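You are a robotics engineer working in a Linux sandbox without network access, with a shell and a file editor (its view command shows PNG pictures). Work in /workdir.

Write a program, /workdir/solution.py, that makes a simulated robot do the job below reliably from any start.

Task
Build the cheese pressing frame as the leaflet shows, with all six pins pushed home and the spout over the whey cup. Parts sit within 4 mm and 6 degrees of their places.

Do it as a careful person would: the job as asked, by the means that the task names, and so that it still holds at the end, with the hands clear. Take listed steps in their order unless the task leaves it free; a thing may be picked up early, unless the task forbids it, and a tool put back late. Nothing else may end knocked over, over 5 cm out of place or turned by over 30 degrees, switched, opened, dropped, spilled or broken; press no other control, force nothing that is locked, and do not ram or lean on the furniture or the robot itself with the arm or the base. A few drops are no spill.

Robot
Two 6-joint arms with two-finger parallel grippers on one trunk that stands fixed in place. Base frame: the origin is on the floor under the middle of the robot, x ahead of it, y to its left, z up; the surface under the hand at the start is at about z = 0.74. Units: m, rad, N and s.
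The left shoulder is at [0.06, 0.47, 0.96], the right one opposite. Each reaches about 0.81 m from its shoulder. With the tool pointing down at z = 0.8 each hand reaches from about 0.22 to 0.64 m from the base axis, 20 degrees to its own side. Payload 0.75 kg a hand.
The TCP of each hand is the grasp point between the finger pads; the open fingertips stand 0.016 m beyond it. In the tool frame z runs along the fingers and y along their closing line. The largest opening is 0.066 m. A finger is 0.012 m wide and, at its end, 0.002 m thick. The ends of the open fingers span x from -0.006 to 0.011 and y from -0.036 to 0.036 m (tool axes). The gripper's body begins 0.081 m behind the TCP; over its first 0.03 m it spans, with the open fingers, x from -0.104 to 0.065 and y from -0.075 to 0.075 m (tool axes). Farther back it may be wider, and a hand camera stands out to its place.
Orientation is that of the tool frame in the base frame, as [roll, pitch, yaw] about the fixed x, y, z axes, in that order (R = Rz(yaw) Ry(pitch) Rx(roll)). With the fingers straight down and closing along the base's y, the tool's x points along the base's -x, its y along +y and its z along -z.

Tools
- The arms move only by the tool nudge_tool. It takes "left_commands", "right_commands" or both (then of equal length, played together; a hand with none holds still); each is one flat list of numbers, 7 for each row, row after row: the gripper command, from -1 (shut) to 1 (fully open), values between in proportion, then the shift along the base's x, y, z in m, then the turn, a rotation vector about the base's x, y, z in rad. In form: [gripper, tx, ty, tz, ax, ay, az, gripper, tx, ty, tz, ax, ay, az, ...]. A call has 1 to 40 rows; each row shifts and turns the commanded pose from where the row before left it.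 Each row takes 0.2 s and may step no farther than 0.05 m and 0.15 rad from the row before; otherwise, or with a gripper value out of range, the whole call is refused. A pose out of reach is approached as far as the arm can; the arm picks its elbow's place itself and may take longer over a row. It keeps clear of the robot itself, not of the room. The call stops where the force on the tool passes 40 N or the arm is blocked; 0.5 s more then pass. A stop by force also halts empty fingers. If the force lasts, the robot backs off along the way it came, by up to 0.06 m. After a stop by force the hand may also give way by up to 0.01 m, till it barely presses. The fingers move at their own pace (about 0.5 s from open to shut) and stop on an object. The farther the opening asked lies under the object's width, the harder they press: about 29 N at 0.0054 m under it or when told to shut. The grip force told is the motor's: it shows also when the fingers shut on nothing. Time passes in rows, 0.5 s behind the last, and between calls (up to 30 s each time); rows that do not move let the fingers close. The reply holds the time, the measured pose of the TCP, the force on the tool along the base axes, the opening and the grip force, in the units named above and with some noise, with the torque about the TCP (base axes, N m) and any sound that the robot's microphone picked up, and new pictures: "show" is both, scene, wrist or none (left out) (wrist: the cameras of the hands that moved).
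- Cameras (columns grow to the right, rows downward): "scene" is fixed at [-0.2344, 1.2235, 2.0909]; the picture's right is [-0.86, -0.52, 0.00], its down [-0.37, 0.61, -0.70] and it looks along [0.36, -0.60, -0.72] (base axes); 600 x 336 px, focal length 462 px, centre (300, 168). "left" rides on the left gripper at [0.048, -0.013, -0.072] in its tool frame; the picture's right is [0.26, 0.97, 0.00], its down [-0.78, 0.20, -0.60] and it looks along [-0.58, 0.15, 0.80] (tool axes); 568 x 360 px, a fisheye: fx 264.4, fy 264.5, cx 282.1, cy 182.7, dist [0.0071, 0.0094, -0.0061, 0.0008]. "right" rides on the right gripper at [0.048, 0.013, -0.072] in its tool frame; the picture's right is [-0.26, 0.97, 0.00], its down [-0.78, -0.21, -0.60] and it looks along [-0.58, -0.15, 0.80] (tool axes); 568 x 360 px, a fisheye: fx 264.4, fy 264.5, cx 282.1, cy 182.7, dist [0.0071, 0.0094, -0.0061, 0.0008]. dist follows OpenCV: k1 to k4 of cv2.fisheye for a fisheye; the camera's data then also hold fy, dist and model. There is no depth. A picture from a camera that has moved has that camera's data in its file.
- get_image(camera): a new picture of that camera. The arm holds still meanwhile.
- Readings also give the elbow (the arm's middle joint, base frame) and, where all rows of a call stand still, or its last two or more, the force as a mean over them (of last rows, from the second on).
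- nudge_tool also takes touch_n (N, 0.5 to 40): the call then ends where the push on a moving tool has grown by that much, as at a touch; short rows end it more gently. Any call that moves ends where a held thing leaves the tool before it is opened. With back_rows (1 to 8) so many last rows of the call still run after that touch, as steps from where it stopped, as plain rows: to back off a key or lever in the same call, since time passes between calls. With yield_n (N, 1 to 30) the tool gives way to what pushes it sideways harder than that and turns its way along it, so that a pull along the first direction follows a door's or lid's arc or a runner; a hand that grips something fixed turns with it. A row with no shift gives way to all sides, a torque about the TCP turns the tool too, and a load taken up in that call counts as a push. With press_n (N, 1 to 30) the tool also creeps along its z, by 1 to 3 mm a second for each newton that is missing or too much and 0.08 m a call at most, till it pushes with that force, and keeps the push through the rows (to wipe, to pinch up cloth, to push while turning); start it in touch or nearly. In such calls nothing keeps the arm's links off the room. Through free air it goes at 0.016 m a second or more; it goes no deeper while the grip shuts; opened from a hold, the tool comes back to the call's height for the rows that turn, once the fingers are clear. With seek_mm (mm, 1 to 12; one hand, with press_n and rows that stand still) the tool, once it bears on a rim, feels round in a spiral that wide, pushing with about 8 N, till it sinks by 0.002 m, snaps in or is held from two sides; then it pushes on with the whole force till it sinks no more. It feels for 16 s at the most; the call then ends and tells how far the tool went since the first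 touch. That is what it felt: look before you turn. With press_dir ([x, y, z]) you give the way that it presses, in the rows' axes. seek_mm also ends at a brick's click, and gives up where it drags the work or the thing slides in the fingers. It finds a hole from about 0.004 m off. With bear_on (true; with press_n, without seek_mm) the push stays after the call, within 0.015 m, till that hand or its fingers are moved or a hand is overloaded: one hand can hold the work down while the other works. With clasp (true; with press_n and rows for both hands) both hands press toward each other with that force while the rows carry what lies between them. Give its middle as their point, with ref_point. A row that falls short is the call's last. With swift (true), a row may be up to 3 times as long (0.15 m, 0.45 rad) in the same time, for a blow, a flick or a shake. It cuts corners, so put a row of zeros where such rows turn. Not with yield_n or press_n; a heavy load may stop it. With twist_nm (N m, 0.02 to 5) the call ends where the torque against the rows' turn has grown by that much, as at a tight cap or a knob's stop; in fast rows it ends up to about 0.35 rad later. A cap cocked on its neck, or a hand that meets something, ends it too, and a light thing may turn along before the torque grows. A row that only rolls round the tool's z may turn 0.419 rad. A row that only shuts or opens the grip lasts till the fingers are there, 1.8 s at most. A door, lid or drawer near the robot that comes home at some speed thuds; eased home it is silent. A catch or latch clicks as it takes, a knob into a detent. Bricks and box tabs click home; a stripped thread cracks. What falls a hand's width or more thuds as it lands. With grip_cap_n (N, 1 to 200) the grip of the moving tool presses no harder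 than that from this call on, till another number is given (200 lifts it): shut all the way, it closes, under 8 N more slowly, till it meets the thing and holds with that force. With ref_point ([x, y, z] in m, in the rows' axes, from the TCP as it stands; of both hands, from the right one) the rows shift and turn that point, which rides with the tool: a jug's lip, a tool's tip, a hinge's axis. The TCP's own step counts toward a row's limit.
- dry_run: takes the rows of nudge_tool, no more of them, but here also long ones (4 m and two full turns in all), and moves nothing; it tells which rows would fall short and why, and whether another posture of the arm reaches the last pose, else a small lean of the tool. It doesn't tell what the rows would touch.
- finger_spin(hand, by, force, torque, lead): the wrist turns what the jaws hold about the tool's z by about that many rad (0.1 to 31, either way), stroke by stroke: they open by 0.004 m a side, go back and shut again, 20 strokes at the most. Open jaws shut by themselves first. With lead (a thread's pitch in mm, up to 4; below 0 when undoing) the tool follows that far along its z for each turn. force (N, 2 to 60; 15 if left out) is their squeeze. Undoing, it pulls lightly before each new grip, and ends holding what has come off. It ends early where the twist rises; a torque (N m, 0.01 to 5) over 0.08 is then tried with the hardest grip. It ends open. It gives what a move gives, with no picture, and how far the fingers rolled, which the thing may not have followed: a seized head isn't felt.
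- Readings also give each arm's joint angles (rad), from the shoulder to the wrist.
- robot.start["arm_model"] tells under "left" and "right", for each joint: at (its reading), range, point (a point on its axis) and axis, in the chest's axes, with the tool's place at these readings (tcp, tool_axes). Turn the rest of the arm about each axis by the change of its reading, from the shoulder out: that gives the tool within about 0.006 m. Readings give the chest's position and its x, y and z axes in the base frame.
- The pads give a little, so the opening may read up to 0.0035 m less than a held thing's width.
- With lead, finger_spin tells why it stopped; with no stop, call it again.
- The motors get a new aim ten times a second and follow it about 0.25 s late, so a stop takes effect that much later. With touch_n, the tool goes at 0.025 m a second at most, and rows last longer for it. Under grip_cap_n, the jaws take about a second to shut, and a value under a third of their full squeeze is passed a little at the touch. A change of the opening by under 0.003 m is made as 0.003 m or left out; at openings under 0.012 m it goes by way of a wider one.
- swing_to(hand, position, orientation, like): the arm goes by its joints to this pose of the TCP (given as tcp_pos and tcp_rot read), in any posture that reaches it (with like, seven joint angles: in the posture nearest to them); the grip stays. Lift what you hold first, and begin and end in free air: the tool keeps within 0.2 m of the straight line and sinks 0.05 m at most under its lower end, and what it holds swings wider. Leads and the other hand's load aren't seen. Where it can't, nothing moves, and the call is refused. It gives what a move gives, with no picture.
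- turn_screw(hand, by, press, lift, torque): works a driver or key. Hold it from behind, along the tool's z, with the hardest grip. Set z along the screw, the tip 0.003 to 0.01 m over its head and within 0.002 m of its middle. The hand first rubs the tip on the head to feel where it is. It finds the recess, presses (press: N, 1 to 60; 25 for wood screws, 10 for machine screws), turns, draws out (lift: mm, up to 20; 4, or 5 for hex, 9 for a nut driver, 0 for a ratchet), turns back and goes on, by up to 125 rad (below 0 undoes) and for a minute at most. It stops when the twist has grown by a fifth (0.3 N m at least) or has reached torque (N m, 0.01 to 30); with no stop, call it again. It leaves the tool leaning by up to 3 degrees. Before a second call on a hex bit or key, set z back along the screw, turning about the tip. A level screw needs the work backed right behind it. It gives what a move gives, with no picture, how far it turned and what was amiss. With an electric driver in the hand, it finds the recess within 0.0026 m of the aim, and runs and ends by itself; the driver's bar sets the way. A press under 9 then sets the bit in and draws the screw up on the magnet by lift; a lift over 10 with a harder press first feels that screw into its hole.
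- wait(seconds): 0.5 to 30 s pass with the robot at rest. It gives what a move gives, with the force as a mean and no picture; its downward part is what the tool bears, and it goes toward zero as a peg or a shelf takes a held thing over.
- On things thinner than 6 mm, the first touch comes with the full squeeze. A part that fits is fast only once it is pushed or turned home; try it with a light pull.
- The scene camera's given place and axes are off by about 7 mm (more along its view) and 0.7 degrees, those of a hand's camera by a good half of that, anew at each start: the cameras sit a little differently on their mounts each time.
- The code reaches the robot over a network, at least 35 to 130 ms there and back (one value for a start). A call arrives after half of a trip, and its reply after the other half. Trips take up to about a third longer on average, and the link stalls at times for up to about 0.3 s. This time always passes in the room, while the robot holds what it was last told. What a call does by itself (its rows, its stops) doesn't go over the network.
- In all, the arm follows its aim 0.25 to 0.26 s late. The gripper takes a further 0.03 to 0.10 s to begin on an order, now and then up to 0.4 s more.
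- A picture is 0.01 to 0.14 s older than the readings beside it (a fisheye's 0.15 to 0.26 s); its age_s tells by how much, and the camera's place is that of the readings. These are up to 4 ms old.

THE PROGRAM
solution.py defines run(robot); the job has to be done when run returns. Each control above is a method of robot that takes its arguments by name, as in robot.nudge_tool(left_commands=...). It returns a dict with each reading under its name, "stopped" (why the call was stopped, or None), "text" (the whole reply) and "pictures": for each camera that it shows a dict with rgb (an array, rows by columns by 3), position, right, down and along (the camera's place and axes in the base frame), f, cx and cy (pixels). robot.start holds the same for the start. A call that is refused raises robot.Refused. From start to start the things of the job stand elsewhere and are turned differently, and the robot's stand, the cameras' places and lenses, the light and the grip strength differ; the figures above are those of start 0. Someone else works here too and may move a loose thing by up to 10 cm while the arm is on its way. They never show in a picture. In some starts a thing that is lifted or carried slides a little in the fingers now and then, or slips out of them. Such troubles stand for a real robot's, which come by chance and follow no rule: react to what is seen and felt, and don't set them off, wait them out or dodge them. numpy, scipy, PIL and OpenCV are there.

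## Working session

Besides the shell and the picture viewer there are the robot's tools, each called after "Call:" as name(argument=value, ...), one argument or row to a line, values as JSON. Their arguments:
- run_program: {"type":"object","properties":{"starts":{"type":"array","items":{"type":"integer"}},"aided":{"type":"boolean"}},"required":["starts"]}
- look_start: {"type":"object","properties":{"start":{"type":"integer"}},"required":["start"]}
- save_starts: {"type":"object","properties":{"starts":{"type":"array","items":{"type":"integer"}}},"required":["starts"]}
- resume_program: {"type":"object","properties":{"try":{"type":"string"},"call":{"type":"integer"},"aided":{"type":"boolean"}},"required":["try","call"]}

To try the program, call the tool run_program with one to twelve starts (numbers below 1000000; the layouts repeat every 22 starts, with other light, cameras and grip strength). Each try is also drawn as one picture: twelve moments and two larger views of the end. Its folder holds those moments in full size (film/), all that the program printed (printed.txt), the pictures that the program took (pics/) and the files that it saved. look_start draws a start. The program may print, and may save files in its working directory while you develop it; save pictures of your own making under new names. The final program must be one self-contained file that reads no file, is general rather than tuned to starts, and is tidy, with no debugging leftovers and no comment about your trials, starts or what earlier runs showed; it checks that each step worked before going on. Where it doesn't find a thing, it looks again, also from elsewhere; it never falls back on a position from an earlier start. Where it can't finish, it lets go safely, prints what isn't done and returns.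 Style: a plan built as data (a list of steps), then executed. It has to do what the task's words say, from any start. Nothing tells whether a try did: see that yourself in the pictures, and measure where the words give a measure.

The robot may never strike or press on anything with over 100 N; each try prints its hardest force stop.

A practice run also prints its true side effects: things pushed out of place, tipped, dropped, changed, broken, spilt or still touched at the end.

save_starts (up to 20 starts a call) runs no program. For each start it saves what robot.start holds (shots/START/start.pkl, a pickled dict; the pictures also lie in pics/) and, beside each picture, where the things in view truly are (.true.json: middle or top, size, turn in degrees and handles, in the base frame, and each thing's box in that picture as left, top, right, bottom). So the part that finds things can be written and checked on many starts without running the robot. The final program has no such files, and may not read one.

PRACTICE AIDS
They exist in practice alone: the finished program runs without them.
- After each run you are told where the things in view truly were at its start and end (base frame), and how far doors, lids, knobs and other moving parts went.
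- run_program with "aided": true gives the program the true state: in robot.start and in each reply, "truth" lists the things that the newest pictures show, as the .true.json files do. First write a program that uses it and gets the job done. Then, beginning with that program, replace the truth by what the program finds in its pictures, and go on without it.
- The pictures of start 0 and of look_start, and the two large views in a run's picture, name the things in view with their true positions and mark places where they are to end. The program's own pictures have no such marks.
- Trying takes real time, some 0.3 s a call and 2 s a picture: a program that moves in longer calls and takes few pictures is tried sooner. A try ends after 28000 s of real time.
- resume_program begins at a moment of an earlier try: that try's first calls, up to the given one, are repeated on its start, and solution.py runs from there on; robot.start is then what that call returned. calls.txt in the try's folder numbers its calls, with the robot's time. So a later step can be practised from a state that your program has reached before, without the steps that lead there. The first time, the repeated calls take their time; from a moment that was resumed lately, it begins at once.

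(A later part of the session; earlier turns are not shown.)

```bash
cd /workdir; cat src/d_view.py src/e_parts.py src/f_arm.py
```

```text
# ---------------------------------------------------------------- pictures

class View:
    """A picture with its lens, the supposed pose of its camera, and the edges found in it."""

    BINS = 8

    def __init__(self, picture):
        self.rgb = np.asarray(picture["rgb"])[..., :3].astype(np.float32)
        self.height, self.width = self.rgb.shape[:2]
        self.focal = np.array([picture["f"], picture.get("fy", picture["f"])], float)
        self.centre = np.array([picture["cx"], picture["cy"]], float)
        self.dist = np.array(picture["dist"], float) if picture.get("model") == "fisheye" else None
        u, _, v = np.linalg.svd(np.array([picture["right"], picture["down"], picture["along"]], float).T)
        self.pose = frame(picture["position"], u @ v)
        self.smooth = cv2.GaussianBlur(self.rgb, (0, 0), 0.6)
        self.free = np.zeros((self.height, self.width), np.uint8)
        self.free[2:-2, 2:-2] = 1
        if self.dist is not None:
            rows, columns = np.indices(self.free.shape)
            self.free[np.hypot(columns - self.centre[0], rows - self.centre[1]) > 0.48 * self.width] = 0
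        self._chamfer = None

    def pixels(self, points):
        """Pixel positions of points given in the camera's frame."""
        points = np.asarray(points, float)
        if self.dist is None:
            return points[..., :2] / np.maximum(points[..., 2:], 1e-6) * self.focal + self.centre
        r = np.hypot(points[..., 0], points[..., 1]) + 1e-12
        angle = np.arctan2(r, points[..., 2])
        square, (a, b, c, d) = np.minimum(angle ** 2, 2.0), self.dist
        bent = angle * (1 + square * (a + square * (b + square * (c + square * d))))
        return points[..., :2] * (bent / r)[..., None] * self.focal + self.centre

    def project(self, points):
        return self.pixels(carry(inverse(self.pose), points))

    def rays(self, pixels):
        flat = (np.asarray(pixels, float) - self.centre) / self.focal
        r = np.linalg.norm(flat, axis=-1, keepdims=True) + 1e-12
        angle = np.arctan(r)
        if self.dist is not None:
            angle, (a, b, c, d) = r, self.dist
            for _ in range(6):
                square = angle ** 2
                angle = r / (1 + square * (a + square * (b + square * (c + square * d))))
        return np.concatenate([flat / r * np.sin(angle), np.cos(angle)], -1) @ self.pose[:3, :3].T

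    def on_level(self, pixels, z):
        rays = self.rays(pixels)
        return self.pose[:3, 3] + rays * ((z - self.pose[2, 3]) / np.minimum(rays[..., 2:], -1e-3))

    def lookup(self, image, pixels):
        index = np.rint(pixels).astype(int)
        return image[np.clip(index[..., 1], 0, self.height - 1), np.clip(index[..., 0], 0, self.width - 1)]

    def shows(self, pixels):
        return self.lookup(self.free, pixels) > 0

    def chamfer(self):
        """For each direction of an edge's normal, the distance of every pixel to such an edge."""
        if self._chamfer is None:
            soft = cv2.GaussianBlur(self.rgb, (0, 0), 1.0)
            gx, gy = cv2.Sobel(soft, -1, 1, 0) / 8, cv2.Sobel(soft, -1, 0, 1) / 8
            xx, yy, xy = (gx * gx).sum(2), (gy * gy).sum(2), (gx * gy).sum(2)
            angle = np.arctan2(2 * xy, xx - yy) / 2
            size = 16 * np.sqrt((xx + yy + np.hypot(xx - yy, 2 * xy)) / 2)
            edge = cv2.Canny((size * np.cos(angle)).astype(np.int16), (size * np.sin(angle)).astype(np.int16),
                             16 * 3.0, 16 * 6.0, L2gradient=True) > 0
            maps = []
            for k in range(self.BINS):
                fits = np.abs(wrap(2 * (angle - k * np.pi / self.BINS))) < 2 * 22 * DEG
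                maps.append(cv2.distanceTransform(1 - (edge & fits).astype(np.uint8), cv2.DIST_L2, 5))
            self._chamfer = np.array(maps)
        return self._chamfer

    def edge_offsets(self, pixels, normals, reach):
        """Along each normal, the offset of the likeliest edge within about the reach, and its strength."""
        steps = np.arange(-np.ceil(2 * reach + 2), np.ceil(2 * reach + 2) + 0.25, 0.5)
        tangents = normals[:, ::-1] * [1, -1]
        profile = 0
        for aside in (-1.2, 0, 1.2):
            at = ((pixels + aside * tangents)[:, None] + steps[:, None] * normals[:, None]).astype(np.float32)
            profile = profile + cv2.remap(self.smooth, at[..., 0], at[..., 1], cv2.INTER_CUBIC,
                                          borderMode=cv2.BORDER_REPLICATE) / 3
        slope = np.linalg.norm(profile[:, 2:] - profile[:, :-2], axis=2)
        left, middle, right = slope[:, :-2], slope[:, 1:-1], slope[:, 2:]
        offsets = steps[2:-2] + 0.25 * np.clip((right - left) / (2 * middle - left - right + 1e-6), -1, 1)
        strength = np.where((middle >= left) & (middle > right), middle ** 2 / (middle ** 2 + 7.0 ** 2), 0)
        best = np.argmax(strength * np.sqrt(middle) * np.exp(-0.5 * (offsets / reach) ** 2), axis=1)
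        index = np.arange(len(pixels))
        return offsets[index, best], strength[index, best]


@dataclass(eq=False)
class Body:
    """A shape at a pose in the base frame."""
    shape: Shape
    pose: np.ndarray


@dataclass
class Trace:
    """The visible edges of a body in a view."""
    points: np.ndarray      # in the body's frame
    pixels: np.ndarray
    normals: np.ndarray
    slopes: np.ndarray      # pixel motion for a motion of the point in the base frame
    weights: np.ndarray

    def motion(self, world, origin):
        """Pixel motion for a step (shift and turn about the origin) of the points."""
        return np.concatenate([self.slopes, np.cross((world - origin)[:, None], self.slopes)], axis=2)


def visible(view, body, screens=()):
    """Points, tangents and pixels of the body's edges that nothing hides from the camera."""
    eye = view.pose[:3, 3]
    own_eye = carry(inverse(body.pose), eye)
    points, tangents = body.shape.edges(own_eye)
    pixels = view.project(carry(body.pose, points))
    keep = view.shows(pixels)
    keep[keep] = ~body.shape.hides(own_eye, points[keep])
    for screen in screens:
        if screen is not body and keep.any():
            to_screen = inverse(screen.pose)
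            keep[keep] = ~screen.shape.hides(carry(to_screen, eye), carry(to_screen @ body.pose, points[keep]), 0.1 * MM)
    return points[keep], tangents[keep], pixels[keep]


def trace(view, body, screens=()):
    points, tangents, pixels = visible(view, body, screens)
    world = carry(body.pose, points)
    slopes = np.stack([view.project(world + 1e-5 * axis) - pixels for axis in np.eye(3)], axis=2) / 1e-5
    along = np.einsum("nij,nj->ni", slopes, tangents @ body.pose[:3, :3].T)
    normals = unit(along[:, ::-1] * [1, -1])
    weights = np.minimum(np.linalg.norm(along, axis=1) * body.shape.spacing * MM / 3, 1)
    if len(points) > 1:
        i, j = cKDTree(pixels).query_pairs(4.0, output_type="ndarray").T
        apart = np.abs(((pixels[i] - pixels[j]) * normals[i]).sum(1))
        crowded = (np.abs((normals[i] * normals[j]).sum(1)) > 0.95) & (apart > 0.5) & (apart < 2.5)
        weights[np.union1d(i[crowded], j[crowded])] *= 0.25
    return Trace(points, pixels, normals, slopes, weights)


def search(view, edges, motion, cov, rng, tries=1500):
    """The step, drawn from a prior, that lays traced edges best onto those of the picture, and its score."""
    pick = rng.choice(len(edges.weights), min(220, len(edges.weights)), replace=False)
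    pixels, motion, weights = edges.pixels[pick], motion[pick], edges.weights[pick] + 0.05
    bins = np.rint(np.arctan2(*edges.normals[pick].T[::-1]) / np.pi * View.BINS).astype(int) % View.BINS
    chamfer = view.chamfer()
    metric = np.einsum("nia,nib->ab", motion, motion) / len(pick)
    precision = np.linalg.inv(cov)
    width = max(np.sqrt(np.trace(metric @ cov)) / 3.5, 1.0)
    steps = rng.standard_normal((tries, len(cov))) @ np.linalg.cholesky(cov).T * 1.3
    steps[0] = 0
    while True:
        at = np.rint(pixels + np.einsum("nia,ha->hni", motion, steps, optimize=True)).astype(int)
        columns, rows = np.clip(at[..., 0], 0, view.width - 1), np.clip(at[..., 1], 0, view.height - 1)
        close = np.where(view.free[rows, columns] > 0, np.exp(-0.5 * (chamfer[bins, rows, columns] / width) ** 2), 0.3)
        scores = close @ weights / weights.sum() - 0.004 * ((steps @ precision) * steps).sum(1)
        order = np.argsort(-scores)
        if width < 0.9:
            return steps[order[0]], scores[order[0]]
        best = steps[order[:tries // 40]]
        jitter = np.linalg.cholesky(np.linalg.inv(precision + 3 * metric / width ** 2))
        steps = np.vstack([best, best[rng.integers(len(best), size=tries // 2)]
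                           + rng.standard_normal((tries // 2, len(cov))) @ jitter.T])
        width *= 0.72


def measure(view, edges, reach):
    """Offsets of the picture's edges from the traced ones, with weights that shut out stray matches."""
    offsets, strength = view.edge_offsets(edges.pixels, edges.normals, reach)
    return offsets, edges.weights * strength / (1 + (offsets / (0.6 * reach)) ** 2) ** 2


def agreement(view, edges, sections):
    """The share of the traced edges that the picture shows: over all, and in the worst section of the body."""
    offsets, strength = view.edge_offsets(edges.pixels, edges.normals, 1.0)
    shown = edges.weights * strength * np.exp(-0.5 * offsets ** 2)
    section = np.linalg.norm(edges.points[:, None] - sections, axis=2).argmin(1)
    share = shown.sum() / edges.weights.sum()
    return share, ((np.bincount(section, shown) + 1.5 * share) / (np.bincount(section, edges.weights) + 1.5)).min()


@dataclass
class Fit:
    """How a body's edges fit a picture: the step to the best pose, and what the picture says about such steps."""
    step: np.ndarray
    information: np.ndarray
    pull: np.ndarray
    agreement: float
    weakest: float
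    extent: float


def in_the_way(view, body, bodies):
    """Those bodies that may stand between the camera and this one."""
    def cone(one):
        centre, radius = one.shape.ball
        ray = carry(one.pose, centre) - view.pose[:3, 3]
        length = np.linalg.norm(ray)
        return ray / length, np.arcsin(radius / length) if radius < length else np.pi, length - radius, length + radius

    ray, angle, _, far = cone(body)
    cones = [(other, *cone(other)) for other in bodies if other is not body]
    return [other for other, way, wide, near, _ in cones if near < far and np.arccos(np.clip(way @ ray, -1, 1)) < angle + wide]


def fit(view, body, prior, bodies, rng, doubt=None):
    """Fits a body whose pose has the given covariance. The search for it spans the doubt, if that is given."""
    screens = in_the_way(view, body, bodies)
    edges = trace(view, body, screens)
    if edges.weights.sum() < 4:
        return None
    doubt = prior if doubt is None else doubt
    motion = edges.motion(carry(body.pose, edges.points), body.pose[:3, 3])
    blur = np.sqrt(np.einsum("nia,ab,nib->", motion, doubt, motion) / len(motion))
    step = search(view, edges, motion, doubt, rng, 3000 if blur > 15 else 1200)[0] if blur > 1.2 else np.zeros(6)
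    precision = np.linalg.inv(prior)
    for reach in (2.5, 2.0, 1.5, 1.2, 1.2):
        pose = nudged(body.pose, step)
        edges = trace(view, Body(body.shape, pose), screens)
        if edges.weights.sum() < 4:
            return None
        offsets, weights = measure(view, edges, reach)
        slopes = np.einsum("ni,nia->na", edges.normals, edges.motion(carry(pose, edges.points), pose[:3, 3]))
        weighted = slopes.T * weights / 0.9 ** 2
        information, pull = weighted @ slopes, weighted @ (offsets + slopes @ step)
        step = np.linalg.solve(information + precision, pull)
    return Fit(step, information, pull, *agreement(view, edges, body.shape.sections), edges.weights.sum())


# ---------------------------------------------------------------- the parts, each in its frame as assembled

def holes(shape, half, z, radius=4.2, y=0.0):
    for sign in (1, -1):
        shape.circle((sign * half, y, z), EX, radius)


def fork(shape, half, z0, z1, hole):
    for sign in (1, -1):
        shape.box((half - 6.05) / 2, half, z0, z1, x=sign * (half + 6.05) / 2)
    holes(shape, half, hole)


def base_shape():
    shape = Shape(3)
    shape.box(64.5, 119.5, 0, 20)
    for y in (85, -85):
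        shape.prism((16.5, 16.5, 20, 0, y), (16.5, 16.5, 56, 0, y))
        shape.square(13.3, 13.3, 56, y=y)
        holes(shape, 16.5, 42, 4.5, y)
        for sign in (1, -1):
            shape.solid(1.6, 16.5, 20, 56, sign * 14.9, y)
            shape.solid(16.5, 1.6, 20, 56, 0, y + sign * 14.9)
            shape.circle((sign * 50, y / 85 * 105, 21), EZ, 7.8)
            shape.disc(20, 25.5, 5, x=sign * 50, y=y / 85 * 105, ends=(False, False), sides=False)
    shape.disc(20, 26, 54.1, 51.3, sides=False)
    shape.box(31.5, 30, 0, 3, x=-95.8)
    shape.disc(3, 9, 24.3, 22.4, x=-96.7, sides=False)
    return shape


def post_shape(tall):
    shape = Shape()
    for x, y, _ in shape.square(12.3, 12.3, 0.2):
        shape.line((x, y, 0), (x * 1.05, y * 1.05, 12))
        shape.line((x * 1.05, y * 1.05, 12), (x * 1.05, y * 1.05, 114.8))
    shape.square(12.9, 12.9, 114.8)
    shape.solid(12.3, 12.3, 0, 12)
    shape.solid(12.9, 12.9, 12, 114.8)
    holes(shape, 12.9, 22)
    holes(shape, 10.6, 142.2)
    shape.box(10.6, 10.6, 114.8, 168.5 if tall else 151.6)
    if tall:
        fork(shape, 10.6, 168.5, 194.6, 180.6)
    else:
        shape.square(10.1, 10.1, 154.8)
        shape.solid(10.1, 10.1, 151, 154.8)
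    return shape


def bar_shape():
    shape = Shape()
    shape.prism((18.9, 109.6, 0.2), (18.9, 109.6, 17.6))
    start = -109.6
    for y, half in ((-85, 11.5), (0, 10.45), (85, 11.5)):
        shape.prism((half, half, 0.2, 0, y), (half, half, 17.6, 0, y))
        for sign in (1, -1):
            shape.solid((18.9 - half) / 2, half + 1, 0.2, 17.6, sign * (18.9 + half) / 2, y)
        shape.solid(18.9, (y - half - start) / 2, 0.2, 17.6, y=(y - half + start) / 2)
        start = y + half
    shape.solid(18.9, (109.6 - start) / 2, 0.2, 17.6, y=(109.6 + start) / 2)
    return shape


def plunger_shape():
    shape = Shape()
    shape.box(9.4, 9.4, 0.1, 93)
    fork(shape, 9.7, 93, 118.8, 104)
    return shape


def lever_shape():
    shape = Shape()
    shape.box(5.4, 117.4, 0, 20.6, y=-17.6)
    shape.disc(0, 20.6, 16, 5.4, y=-150.2)
    for y in (0, 85):
        holes(shape, 5.4, 10.8, y=y)
    return shape


def pin_shape():
    shape = Shape(1.5)
    shape.tube((-19.4, 0, 0), (0, 0, 0), 7.9)
    shape.tube((-21.9, 0, 0), (-19.4, 0, 0), 5.4, ends=(True, False), sides=False)
    shape.tube((0, 0, 0), (36.5, 0, 0), 3.05, ends=(False, True))
    shape.outline((36.5, 0, 0), (40, 0, 0), 3.05, 1.4)
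    shape.tube((36.5, 0, 0), (40, 0, 0), 1.4, ends=(False, True), sides=False)
    return shape


def dish_shape():
    shape = Shape(3)
    shape.disc(0, 19.4, 50, 46.4, ends=(False, True))
    shape.circle((0, 0, 0), EZ, 50)
    shape.disc(0, 4, 47, ends=(False, False), sides=False)
    shape.disc(4, 8.2, 41.2, 39.3, ends=(False, True), sides=False)
    for y in (7.7, -7.7):
        shape.line((-47, y, 28), (-86, y, 28))
        shape.line((-50, y, 20), (-86, y, 20))
        shape.line((-86, y, 20), (-86, y, 28))
        shape.solid(19.5, 0.8, 20, 28, -66.5, y * 0.9)
    shape.line((-86, -7.7, 21), (-86, 7.7, 21))
    shape.solid(19.5, 7.7, 20, 22, -66.5)
    return shape


def round_shape(spacing, *discs):
    """Stacked discs (bottom, top, radius, bore); a negative bore marks a filling, of which only the top shows."""
    shape = Shape(spacing)
    for z0, z1, radius, bore in discs:
        shape.disc(z0, z1, radius, max(bore, 0), ends=(bore >= 0, True), sides=bore >= 0)
    return shape


def rack_shape():
    shape = Shape(3)
    shape.box(34.9, 150.4, 0, 6)
    shape.disc(6, 29.5, 11, 6, y=-131.2, ends=(False, True))
    for y in 134.2 - 43.3 * np.arange(6):
        for x, half_y, top in ((22.2, 7, 27), (-7, 7, 27), (-26, 3, 16)):
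            shape.solid(2.5, half_y, 6, top, x, y)
    return shape


def leaflet_shape():
    shape = Shape(6)
    corners = [(0, 210, 3), (0, -210, 3), (148, -210, 260), (148, 210, 260)]
    for k in range(4):
        shape.line(corners[k - 1], corners[k])
    shape.hull([(x + 1, y, z) for x, y, z in corners] + [(185, 210, 0), (185, -210, 0)])
    return shape


def robot_shape():
    """What an arm keeps clear of, seen from its shoulder: its pillar, and the beam that carries both arms."""
    shape = Shape(50)
    shape.disc(-220, 40, 95)
    shape.box(102, 125, -300, -50)
    shape.box(128, 1000, -300, -117)
    return shape


def block_shape(half_x, half_y, top, x, y):
    shape = Shape(20)
    shape.box(half_x, half_y, 0, top, x=x, y=y)
    return shape


SHAPES = {
    "neighbour": block_shape(200, 150, 280, 200, -150), "steadying hand": block_shape(90, 140, 220, 0, -160),
    "robot": robot_shape(), "leaflet": leaflet_shape(), "base": base_shape(), "pin rest": rack_shape(),
    "tall post": post_shape(True), "short post": post_shape(False), "guide bar": bar_shape(),
    "plunger": plunger_shape(), "lever": lever_shape(), "pin": pin_shape(), "dish": dish_shape(),
    "cup": round_shape(2, (0, 31.2, 21.7, 18.3), (0, 3, 18.3, -1)),
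    "mould": round_shape(3, (0, 59.9, 38.1, 34.3), (0, 41.9, 34.3, -1)),
    "follower": round_shape(2, (0, 7.2, 33.4, 0), (7.2, 30, 15.7, 0)),
    "peg": round_shape(1.5, (0, 15.2, 5.1, 0), (15.2, 19, 14.8, 0), (19, 80.5, 5.2, 0)),
    "large weight": round_shape(2, (0, 16, 27, 6.2)), "middling weight": round_shape(2, (0, 16, 22, 6.2)),
    "small weight": round_shape(2, (0, 16, 17, 6.2)),
}
FIXED = ("base", "pin rest")


# ---------------------------------------------------------------- the arms

class Chain:
    """Kinematics of one arm."""

    LOW = np.array([-1.9, -1.2, 0.44, -2.9, 0.13, -2.93])
    HIGH = np.array([1.9, 1.212, 2.85, 2.9, 2.12, 2.93])
    EASE = np.array([0.3, 0.16, 0.49, 0.4, 0.54, 0.25])
    UPPER, FORE, HAND = np.array([0.0595, 0, 0.3]), 0.3, 0.1998
    CRANK = np.arctan2(UPPER[0], UPPER[2])

    def __init__(self, side, chest):
        self.sign = 1 if side == "right" else -1
        self.shoulder = np.array([0.06, -0.47 * self.sign, 0]) + chest

    def links(self, joints):
        """Tool poses, elbows and wrists for rows of joint angles."""
        q = np.atleast_2d(joints)
        upper = rz(self.sign * q[:, 0]) @ ry(q[:, 1])
        fore = upper @ ry(q[:, 2])
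        elbow = self.shoulder + upper @ self.UPPER
        wrist = elbow + fore[:, :, 2] * self.FORE
        poses = np.tile(np.eye(4), (len(q), 1, 1))
        poses[:, :3, :3] = fore @ rz(self.sign * q[:, 3]) @ ry(q[:, 4]) @ rz(self.sign * q[:, 5])
        poses[:, :3, 3] = wrist + poses[:, :3, 2] * self.HAND
        return poses, elbow, wrist

    def pose(self, joints):
        return self.links(joints)[0][0]

    def jacobian(self, joints):
        poses = self.links(joints + np.vstack([np.zeros(6), 1e-6 * np.eye(6)]))[0]
        return np.array([step_to(poses[0], pose) for pose in poses[1:]]).T / 1e-6

    def solve(self, poses):
        """Joint angles for tool poses, with the elbow up and the wrist bent forward. Out of reach, the arm is straight."""
        poses = np.reshape(poses, (-1, 4, 4))
        wrist = poses[:, :3, 3] - poses[:, :3, 2] * self.HAND - self.shoulder
        span, upper = np.linalg.norm(wrist, axis=1), np.linalg.norm(self.UPPER)
        bend = np.arccos(np.clip((span ** 2 - upper ** 2 - self.FORE ** 2) / (2 * upper * self.FORE), -1, 1))
        swing = np.arctan2(wrist[:, 1], wrist[:, 0])
        lean = (np.arctan2(np.hypot(wrist[:, 0], wrist[:, 1]), wrist[:, 2])
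                - np.arctan2(self.FORE * np.sin(bend), upper + self.FORE * np.cos(bend)))
        m = (rz(swing) @ ry(lean + bend)).transpose(0, 2, 1) @ poses[:, :3, :3]
        return np.column_stack([self.sign * swing, lean - self.CRANK, bend + self.CRANK,
                                self.sign * np.arctan2(m[:, 1, 2], m[:, 0, 2]), np.arccos(np.clip(m[:, 2, 2], -1, 1)),
                                self.sign * np.arctan2(m[:, 2, 1], -m[:, 2, 0])])

    def strain(self, joints, margin=0.0):
        """A cost that grows toward the joints' limits, a straight elbow and a straight wrist; infinite beyond them."""
        room = np.minimum(joints - self.LOW, self.HIGH - joints) + margin * self.EASE / self.EASE[1]
        return np.where((room > 0).all(-1), (np.clip(1 - room / self.EASE, 0, 1) ** 2).sum(-1), np.inf)

    def near(self, pose, joints):
        """The joint angles for a pose that is close to that of the given ones."""
        scale = np.array([1, 1, 1, 0.15, 0.15, 0.15])
        for _ in range(4):
            jacobian, miss = self.jacobian(joints) * scale[:, None], step_to(self.pose(joints), pose) * scale
            joints = joints + np.linalg.solve(jacobian.T @ jacobian + 1e-4 * np.eye(6), jacobian.T @ miss)
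        return joints
```

```bash
cd /workdir; cat src/g_belief.py; cat src/i_grips.py
```

```text
# ---------------------------------------------------------------- what is known

@dataclass(eq=False)
class Thing:
    """A part. Its pose is in the base frame, or in the tool's frame while a hand holds it. A fitted one rests on its mates."""
    kind: str
    pose: np.ndarray
    slot: slice
    holder: str = None
    grip: object = None
    fitted: bool = False
    lost: bool = False
    sightings: int = 0

    @property
    def shape(self):
        return SHAPES[self.kind]


class Limb:
    """An arm's readings and the estimated errors that lie between them and the true poses."""

    OFFSETS = np.diag(np.array([0.02, 0.012, 0.015, 0.035, 0.035, 0.06]) ** 2)
    DRIFT = spread(1.3 * MM, 0.3 * DEG)
    MOUNT = spread(3.5 * MM, 0.35 * DEG)

    def __init__(self, side, start, claim):
        self.side, self.chain = side, Chain(side, np.array(start["chest position"]))
        self.offsets, self.drift = np.zeros(6), np.zeros(6)
        self.slots = claim(self.OFFSETS), claim(self.DRIFT), claim(self.MOUNT)
        self.joints, self.gap = self.read(start)
        self.mount = inverse(self.chain.pose(self.joints)) @ View(start["pictures"][side]).pose
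        self.table_tone = np.array([-0.31, 0.03, 5.1])
        self.anchors = 0        # the pictures that have tied this arm's camera to the base plate

    def read(self, reply):
        """The joint angles that agree best with the readings of the joints and of the tool's pose, and the jaws' opening."""
        roll, pitch, yaw = reply[self.side + "_tcp_rot"]
        pose = frame(reply[self.side + "_tcp_pos"], rz(yaw) @ ry(pitch) @ rx(roll))
        joints = np.delete(reply[self.side + "_joint angles"], 2)
        weights = 0.55e-3 / np.repeat([0.25 * MM, 1e-3], 3)
        jacobian, miss = self.chain.jacobian(joints) * weights[:, None], step_to(self.chain.pose(joints), pose) * weights
        return joints + np.linalg.solve(jacobian.T @ jacobian + np.eye(6), jacobian.T @ miss), reply[self.side + "_finger_gap"]

    def tool(self):
        """Where the tool truly is."""
        return nudged(self.chain.pose(self.joints + self.offsets), self.drift)


class Table:
    """A map of where the bare table top has been seen, and the fixtures that follow from it."""

    CELL = 5 * MM

    def __init__(self):
        self.xs, self.ys = np.arange(0.08, 1.1, self.CELL), np.arange(-0.9, 0.9, self.CELL)
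        self.grid = np.stack(np.meshgrid(self.xs, self.ys, [TABLE], indexing="ij"), -1)[:, :, 0]
        self.seen, self.bare = (np.zeros(self.grid.shape[:2], bool) for _ in range(2))
        self.fixtures, self.beyond, self.top = [Body(SHAPES["leaflet"], frame([0.58, 0, TABLE]))], [], None

    def place_fixtures(self, base):
        """The leaflet's stand is the gap in the table top behind the base."""
        evidence = np.where(self.bare, 1, -0.6 * self.seen).astype(np.float32)
        stand = np.ones((26, 92), np.float32)
        stand[4:, 4:-4] = -1
        scores = cv2.filter2D(evidence, -1, stand, anchor=(46, 4), borderType=cv2.BORDER_CONSTANT)
        offset = self.grid - base
        scores[(np.abs(offset[..., 0] - 0.24) > 0.1) | (np.abs(offset[..., 1]) > 0.22)] = -np.inf
        corner = self.grid[np.unravel_index(np.argmax(scores), scores.shape)]
        self.fixtures = [Body(SHAPES["leaflet"], frame(corner))]

    def outline(self, things):
        """The top reaches at least as far as the things on it, and on while whole lines of cells are bare.

        Beyond its right end stands a neighbour's work.
        """
        points = np.vstack([carry(thing.pose, thing.shape.skeleton) for thing in things])
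        rows, columns = (slice(index.min(), index.max() + 1) for index in self.cells(points[points[:, 0] < 0.72]))

        def widened(span, shares):
            ends = []
            for start, way in ((span.start, -1), (span.stop - 1, 1)):
                beyond = shares[start::way][1:]
                clear = (beyond > 0.85) & (np.minimum.accumulate(beyond) > 0.4)
                ends.append(start + way * (np.flatnonzero(clear).max(initial=-1) + 1))
            return slice(ends[0], ends[1] + 1)

        rows, columns = widened(rows, self.bare[:, columns].mean(1)), widened(columns, self.bare[rows].mean(0))
        self.top = np.zeros(self.bare.shape, np.uint8)
        self.top[rows, columns] = 1
        self.beyond = [Body(SHAPES["neighbour"], frame([0.53, self.ys[columns.start] - 0.02, TABLE]))]

    def cells(self, points):
        index = np.rint((points[..., :2] - self.grid[0, 0, :2]) / self.CELL).astype(int)
        return np.clip(index[..., 0], 0, len(self.xs) - 1), np.clip(index[..., 1], 0, len(self.ys) - 1)


class Belief:
    """An extended Kalman filter over the errors of both arms and the poses of all things."""

    FLOOR = spread(0.15 * MM, 0.15 * DEG)

    def __init__(self, start):
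        self.cov = np.zeros((0, 0))
        self.limbs = {side: Limb(side, start, self._claim) for side in SIDES}
        self.things, self.hints, self.table = [], [], Table()
        self.rng = np.random.default_rng(0)

    def _claim(self, cov):
        size = len(self.cov)
        self.cov = np.pad(self.cov, (0, 6))
        self.cov[size:, size:] = cov
        return slice(size, size + 6)

    def add(self, kind, pose, cov):
        """Enters a thing that has been found. It takes the place of the nearest lost one of its kind."""
        lost = [thing for thing in self.things if thing.kind == kind and thing.lost]
        if not lost:
            self.things.append(Thing(kind, pose, self._claim(cov)))
            return self.things[-1]
        thing = min(lost, key=lambda thing: np.linalg.norm(thing.pose[:3, 3] - pose[:3, 3]))
        thing.lost, thing.fitted, thing.sightings = False, False, 0
        self.restate(thing, pose, np.zeros((6, len(self.cov))), cov)
        return thing

    def known(self):
        return [thing for thing in self.things if not thing.lost]

    def of_kind(self, kind):
        return [thing for thing in self.known() if thing.kind == kind]

    def missing(self, kind):
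        return KINDS[kind].count - len(self.of_kind(kind))

    def occupied(self, kind, pose, others=()):
        """Whether a thing at this pose would lie deep in a known one."""
        core = carry(pose, KINDS[kind].core)
        bodies = [Body(thing.shape, self.pose(thing)) for thing in self.things
                  if not thing.lost and not (thing.kind in FIXED and kind in ("pin", "peg"))]
        for body in bodies + self.table.fixtures + list(others):
            distances = body.shape.distance(carry(inverse(body.pose), core))
            if (distances < 0).mean() > 0.25 or distances.min() < -6 * MM:
                return True
        return False

    def pose(self, thing):
        return self.limbs[thing.holder].tool() @ thing.pose if thing.holder else thing.pose

    def camera(self, side):
        return self.limbs[side].tool() @ self.limbs[side].mount

    def hand_bodies(self, side):
        limb = self.limbs[side]
        return [Body(finger_shape(limb.gap), limb.tool()), Body(PALM, limb.tool())]

    # Slopes tell how a pose (as a step in the base frame) depends on the whole state.

    def tool_slopes(self, side, point=None):
        limb = self.limbs[side]
        slopes = np.zeros((6, len(self.cov)))
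        slopes[:, limb.slots[0]], slopes[:, limb.slots[1]] = limb.chain.jacobian(limb.joints + limb.offsets), np.eye(6)
        return slopes if point is None else leverage(limb.tool()[:3, 3], point) @ slopes

    def camera_slopes(self, side, point):
        limb, slopes = self.limbs[side], self.tool_slopes(side, point)
        slopes[:, limb.slots[2]] = leverage(self.camera(side)[:3, 3], point) @ both(limb.tool()[:3, :3])
        return slopes

    def slopes(self, thing, point=None):
        origin = self.pose(thing)[:3, 3]
        slopes = self.tool_slopes(thing.holder, origin) if thing.holder else np.zeros((6, len(self.cov)))
        slopes[:, thing.slot] = both(self.limbs[thing.holder].tool()[:3, :3]) if thing.holder else np.eye(6)
        return slopes if point is None else leverage(origin, point) @ slopes

    def doubt(self, slopes):
        return slopes @ self.cov @ slopes.T + spread(0.02 * MM, 0.02 * DEG)

    def absorb(self, slopes, information, pull, floor=FLOOR):
        """Takes in a measurement of the step that the slopes describe, trusting it no better than the floor."""
        damping = np.linalg.inv(np.eye(6) + information @ floor)
        information, pull = damping @ information, damping @ pull
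        link = self.cov @ slopes.T
        gain = link @ np.linalg.inv(np.eye(6) + information @ slopes @ link)
        change = gain @ pull
        self.cov = self.cov - gain @ information @ link.T
        self.cov = (self.cov + self.cov.T) / 2
        for limb in self.limbs.values():
            limb.offsets = limb.offsets + change[limb.slots[0]]
            limb.drift = limb.drift + change[limb.slots[1]]
            limb.mount = nudged(limb.mount, change[limb.slots[2]])
        for thing in self.things:
            thing.pose = nudged(thing.pose, change[thing.slot])

    def restate(self, thing, pose, slopes, cov):
        """Gives a thing a new pose that hangs on the state by the slopes, with some doubt of its own."""
        rows = slopes @ self.cov
        self.cov[thing.slot, :], self.cov[:, thing.slot] = rows, rows.T
        self.cov[thing.slot, thing.slot] = rows @ slopes.T + cov
        thing.pose = pose

    def loosen(self, thing, cov):
        """Adds doubt, given in the base frame, to a thing's pose."""
        axes = both(self.limbs[thing.holder].tool()[:3, :3]) if thing.holder else np.eye(6)
        self.cov[thing.slot, thing.slot] += axes.T @ cov @ axes

    def attach(self, thing, side, grip):
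        """The jaws have shut on a thing: they centre it and line it up with their pads."""
        tool = self.limbs[side].tool()
        slopes = both(tool[:3, :3].T) @ (self.slopes(thing) - self.tool_slopes(side, thing.pose[:3, 3]))
        pose, nominal = inverse(tool) @ thing.pose, inverse(grip.tool)
        back = leverage(grip.pad, pose[:3, 3])
        shaken = spread(np.array([0.5, 3, 0.5]) * MM, np.array([12 if grip.makeshift else 4, 1.2, 4]) * DEG)
        self.restate(thing, pose, slopes, back @ shaken @ back.T)
        thing.holder, thing.grip, thing.fitted = side, grip, False
        slopes = np.zeros((6, len(self.cov)))
        slopes[:, thing.slot] = np.linalg.inv(back)
        firm = (0 if grip.makeshift else 1) / ((4 if thing.kind == "dish" else 1.2) * DEG) ** 2
        information = np.diag([0, 1 / (0.5 * MM) ** 2, 0, firm, 0, firm])
        self.absorb(slopes, information, information @ slopes[:, thing.slot] @ step_to(pose, nominal))

    def detach(self, thing, cov):
        pose, slopes = self.pose(thing), self.slopes(thing)
        thing.holder = None
        self.restate(thing, pose, slopes, cov)

    def tie(self, thing, mate, pose, cov):
        """Takes a thing to be at a pose that hangs on a mate, give or take the covariance."""
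        self.restate(thing, pose, self.slopes(mate, pose[:3, 3]), cov)

    def lay_pins(self):
        """A pin's roll does not show, so it is taken to lie level; and no pin lies in the table."""
        for pin in self.of_kind("pin"):
            if not (pin.holder or pin.fitted) and abs(pin.pose[2, 0]) < 0.9:
                beside = unit(np.cross(EZ, pin.pose[:3, 0]))
                pin.pose = frame(pin.pose[:3, 3], np.column_stack([pin.pose[:3, 0], beside, np.cross(pin.pose[:3, 0], beside)]))
                points = carry(pin.pose, pin.shape.skeleton)
                lowest = points[np.argmin(points[:, 2])]
                if lowest[2] < TABLE - 0.3 * MM:
                    information = np.diag([0, 0, 1 / (0.5 * MM) ** 2, 0, 0, 0])
                    self.absorb(self.slopes(pin, lowest), information, information[2] * (TABLE - lowest[2]))

    def held(self, side):
        return next((thing for thing in self.things if thing.holder == side), None)

    def read(self, reply):
        """Takes in new readings. The farther an arm has gone, the more of its drift is new."""
        for limb in self.limbs.values():
            joints, limb.gap = limb.read(reply)
            keep = np.exp(-np.linalg.norm(joints - limb.joints) / 0.5)
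            limb.joints, limb.drift, slot = joints, limb.drift * keep, limb.slots[1]
            self.cov[slot, :] *= keep
            self.cov[:, slot] *= keep
            self.cov[slot, slot] += (1 - keep ** 2) * limb.DRIFT


# ---------------------------------------------------------------- grips

@dataclass(eq=False)
class Grip:
    """A way to hold a part. A makeshift one is only good for setting the part down elsewhere."""
    tool: np.ndarray        # the tool's pose in the part's frame
    pad: np.ndarray         # where the pads touch, in the tool's frame
    width: float
    cost: float
    makeshift: bool = False


def grips_at(point, closing, down, width, below, tilts, cost=0.0, skew=0, makeshift=False):
    """Grips on a point (mm) with the fingertips reaching so far below it, for tilts about the closing line.

    The tilts are given with their costs; a positive one leans the fingers toward closing x down.
    Each comes twice: with the camera on the leading side and on the trailing side.
    """
    closing, down = np.array(closing, float), np.array(down, float)
    skewing = turn(np.cross(closing, down) * skew * DEG)
    for (tilt, extra), sign in itertools.product(tilts.items(), (1, -1)):
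        z = skewing @ turn(closing * tilt * DEG) @ down
        y = skewing @ closing * sign
        sunk = below - (width / 2 + 8) * abs(np.sin(skew * DEG))
        pad = np.array([3.2, 0, 16 - (sunk - 5 * abs(np.sin(tilt * DEG))) / np.cos(tilt * DEG)]) * MM
        rotation = np.column_stack([np.cross(y, z), y, z])
        yield Grip(frame(np.array(point) * MM - rotation @ pad, rotation), pad, width * MM, cost + extra,
                   makeshift or skew != 0)


def either_way(tilts):
    return {sign * tilt: cost for tilt, cost in tilts.items() for sign in (1, -1)}


LEANS = {0: 0.0, 12: 0.0, 22: 0.05, 30: 0.15, 37: 0.35, 43: 0.7, 50: 1.3}
STRETCHES = {40: 1.2, 44: 1.3, 47: 1.4, 50: 1.5, 54: 1.7}


def stick_grips(heights, width):
    """For the posts and the plunger, which lie on their side and are fitted upright."""
    below, tilts = width / 2 - 2.5, either_way({0: 0.5, 12: 0.3, 22: 0.05, 30: 0.0, 37: 0.2, 43: 0.6})
    for height, cost in heights.items():
        yield from grips_at((0, 0, height), EX, EY, width, below, tilts, cost)
    for skew in (-22, -14, 14, 22):
        yield from grips_at((0, 0, min(heights)), EX, EY, width, below, either_way({0: 0, 20: 0}), abs(skew) / 15, skew)


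def beam_grips(places, width, height, makeshift=False):
    below = height / 2 - 2.2
    for y, cost in places.items():
        yield from grips_at((0, y, height / 2), EX, -EZ, width, below, either_way(LEANS), cost, makeshift=makeshift)
        for skew in (-24, -16, -9, 9, 16, 24):
            yield from grips_at((0, y, height / 2), EX, -EZ, width, below, either_way({0: 0, 22: 0}), cost + abs(skew) / 10, skew)


def lever_grips():
    """Only grips between the forks can fit the lever. Those on its round eye leave the hand free to lean toward its shoulder."""
    yield from beam_grips({38: 0.0, 30: 0.1, 46: 0.1}, 10.8, 20.6)
    yield from beam_grips({-28: 0.1, -50: 0.0, -75: 0.2, -105: 0.6}, 10.8, 20.6, True)
    for closing in rz(np.array([-40, -20, 20]) * DEG)[:, :, 0]:
        yield from grips_at((0, -150.2, 10.3), closing, -EZ, 32, 8.1, either_way({22: 0.1, 37: 0.35, 50: 0.8}), 1.2, makeshift=True)


def wall_grips(angles, radius, z, below):
    for outward in rz(angles * DEG)[:, :, 0]:
        yield from grips_at(radius * outward + z * EZ, outward, -EZ, 3.7, below, either_way(LEANS))


def skewed_grips(angles, radius, z, below, skews):
    """Grips on the near wall of a vessel that stands too far off for any other."""
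    for outward, skew in itertools.product(rz(angles * DEG)[:, :, 0], skews):
        yield from grips_at(radius * outward + z * EZ, outward, -EZ, 3.7, below, either_way({43: 0.7, 50: 1.0, 57: 1.4}), abs(skew) / 12, skew)


def round_grips(z, width, below, highest):
    """Grips across a round part. To stretch for a far one, the very fingertips take it higher up."""
    yield from grips_at((0, 0, z), EX, -EZ, width, below, LEANS)
    yield from grips_at((0, 0, highest), EX, -EZ, width, min(below, 7), STRETCHES)


def pin_grips():
    tilts = either_way({0: 0.5, 12: 0.4, 22: 0.15, 30: 0.0, 37: 0.2})
    yield from grips_at((-13, 0, 0), EY, -EZ, 15.8, 5.8, tilts)
    yield from grips_at((-13, 0, 0), EY, -EZ, 15.8, 3.8, tilts, 0.6)
    for tilt, cost in either_way({0: 0.4, 15: 0.5, 30: 0.8}).items():
        yield from grips_at((-10.8, 0, 5.8), EX, -EZ, 21.6, 2 + 4 * abs(np.sin(tilt * DEG)), {tilt: cost}, makeshift=True)
        for x in (8, 18):
            yield from grips_at((x, 0, 0), EY, -EZ, 6, 3, {tilt: cost}, x / 20, makeshift=True)


def spins(axis, count):
    return np.array([frame(rotation=rotation) for rotation in turns(axis, np.arange(count) * 2 * np.pi / count)])


# For each part its grips, and the turns that leave it the same.
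GRIPS = {kind: (list(grips), symmetries) for kind, (grips, symmetries) in {
    "tall post": (stick_grips({85: 0.0, 102: 0.1}, 25.8), spins(2, 2)),
    "short post": (stick_grips({75: 0.0, 98: 0.2}, 25.8), spins(2, 2)),
    "plunger": (stick_grips({70: 0.3, 84: 0.0, 108: 0.2}, 19.0), spins(2, 2)),
    "guide bar": (beam_grips({0: 0.0, 22: 0.1, -22: 0.1, 45: 0.4, -45: 0.4}, 37.8, 17.6), spins(2, 2)),
    "lever": (lever_grips(), spins(2, 1)),
    "dish": ([*wall_grips(np.arange(-150, 151, 15), 48.2, 14.5, 5), *skewed_grips(np.arange(-150, 151, 30), 48.2, 12.5, 8, (-16, 16))],
             spins(2, 1)),
    "mould": ([*wall_grips(np.zeros(1), 36.2, 52.5, 7.5), *skewed_grips(np.zeros(1), 36.2, 52.5, 10.5, (-24, -12, 12, 24))], spins(2, 24)),
    "cup": (round_grips(20, 43.4, 10, 24), spins(2, 24)),
    "follower": (round_grips(20, 31.4, 9.5, 23), spins(2, 24)),
    "peg": (round_grips(48, 10.4, 12, 62), spins(2, 24)),
    "large weight": (round_grips(8, 54, 5.7, 10), spins(2, 24)),
    "middling weight": (round_grips(8, 44, 5.7, 10), spins(2, 24)),
    "small weight": (round_grips(8, 34, 5.7, 10), spins(2, 24)),
    "pin": (pin_grips(), spins(0, 36)),
}.items()}
MAX_GAP = 66 * MM
```

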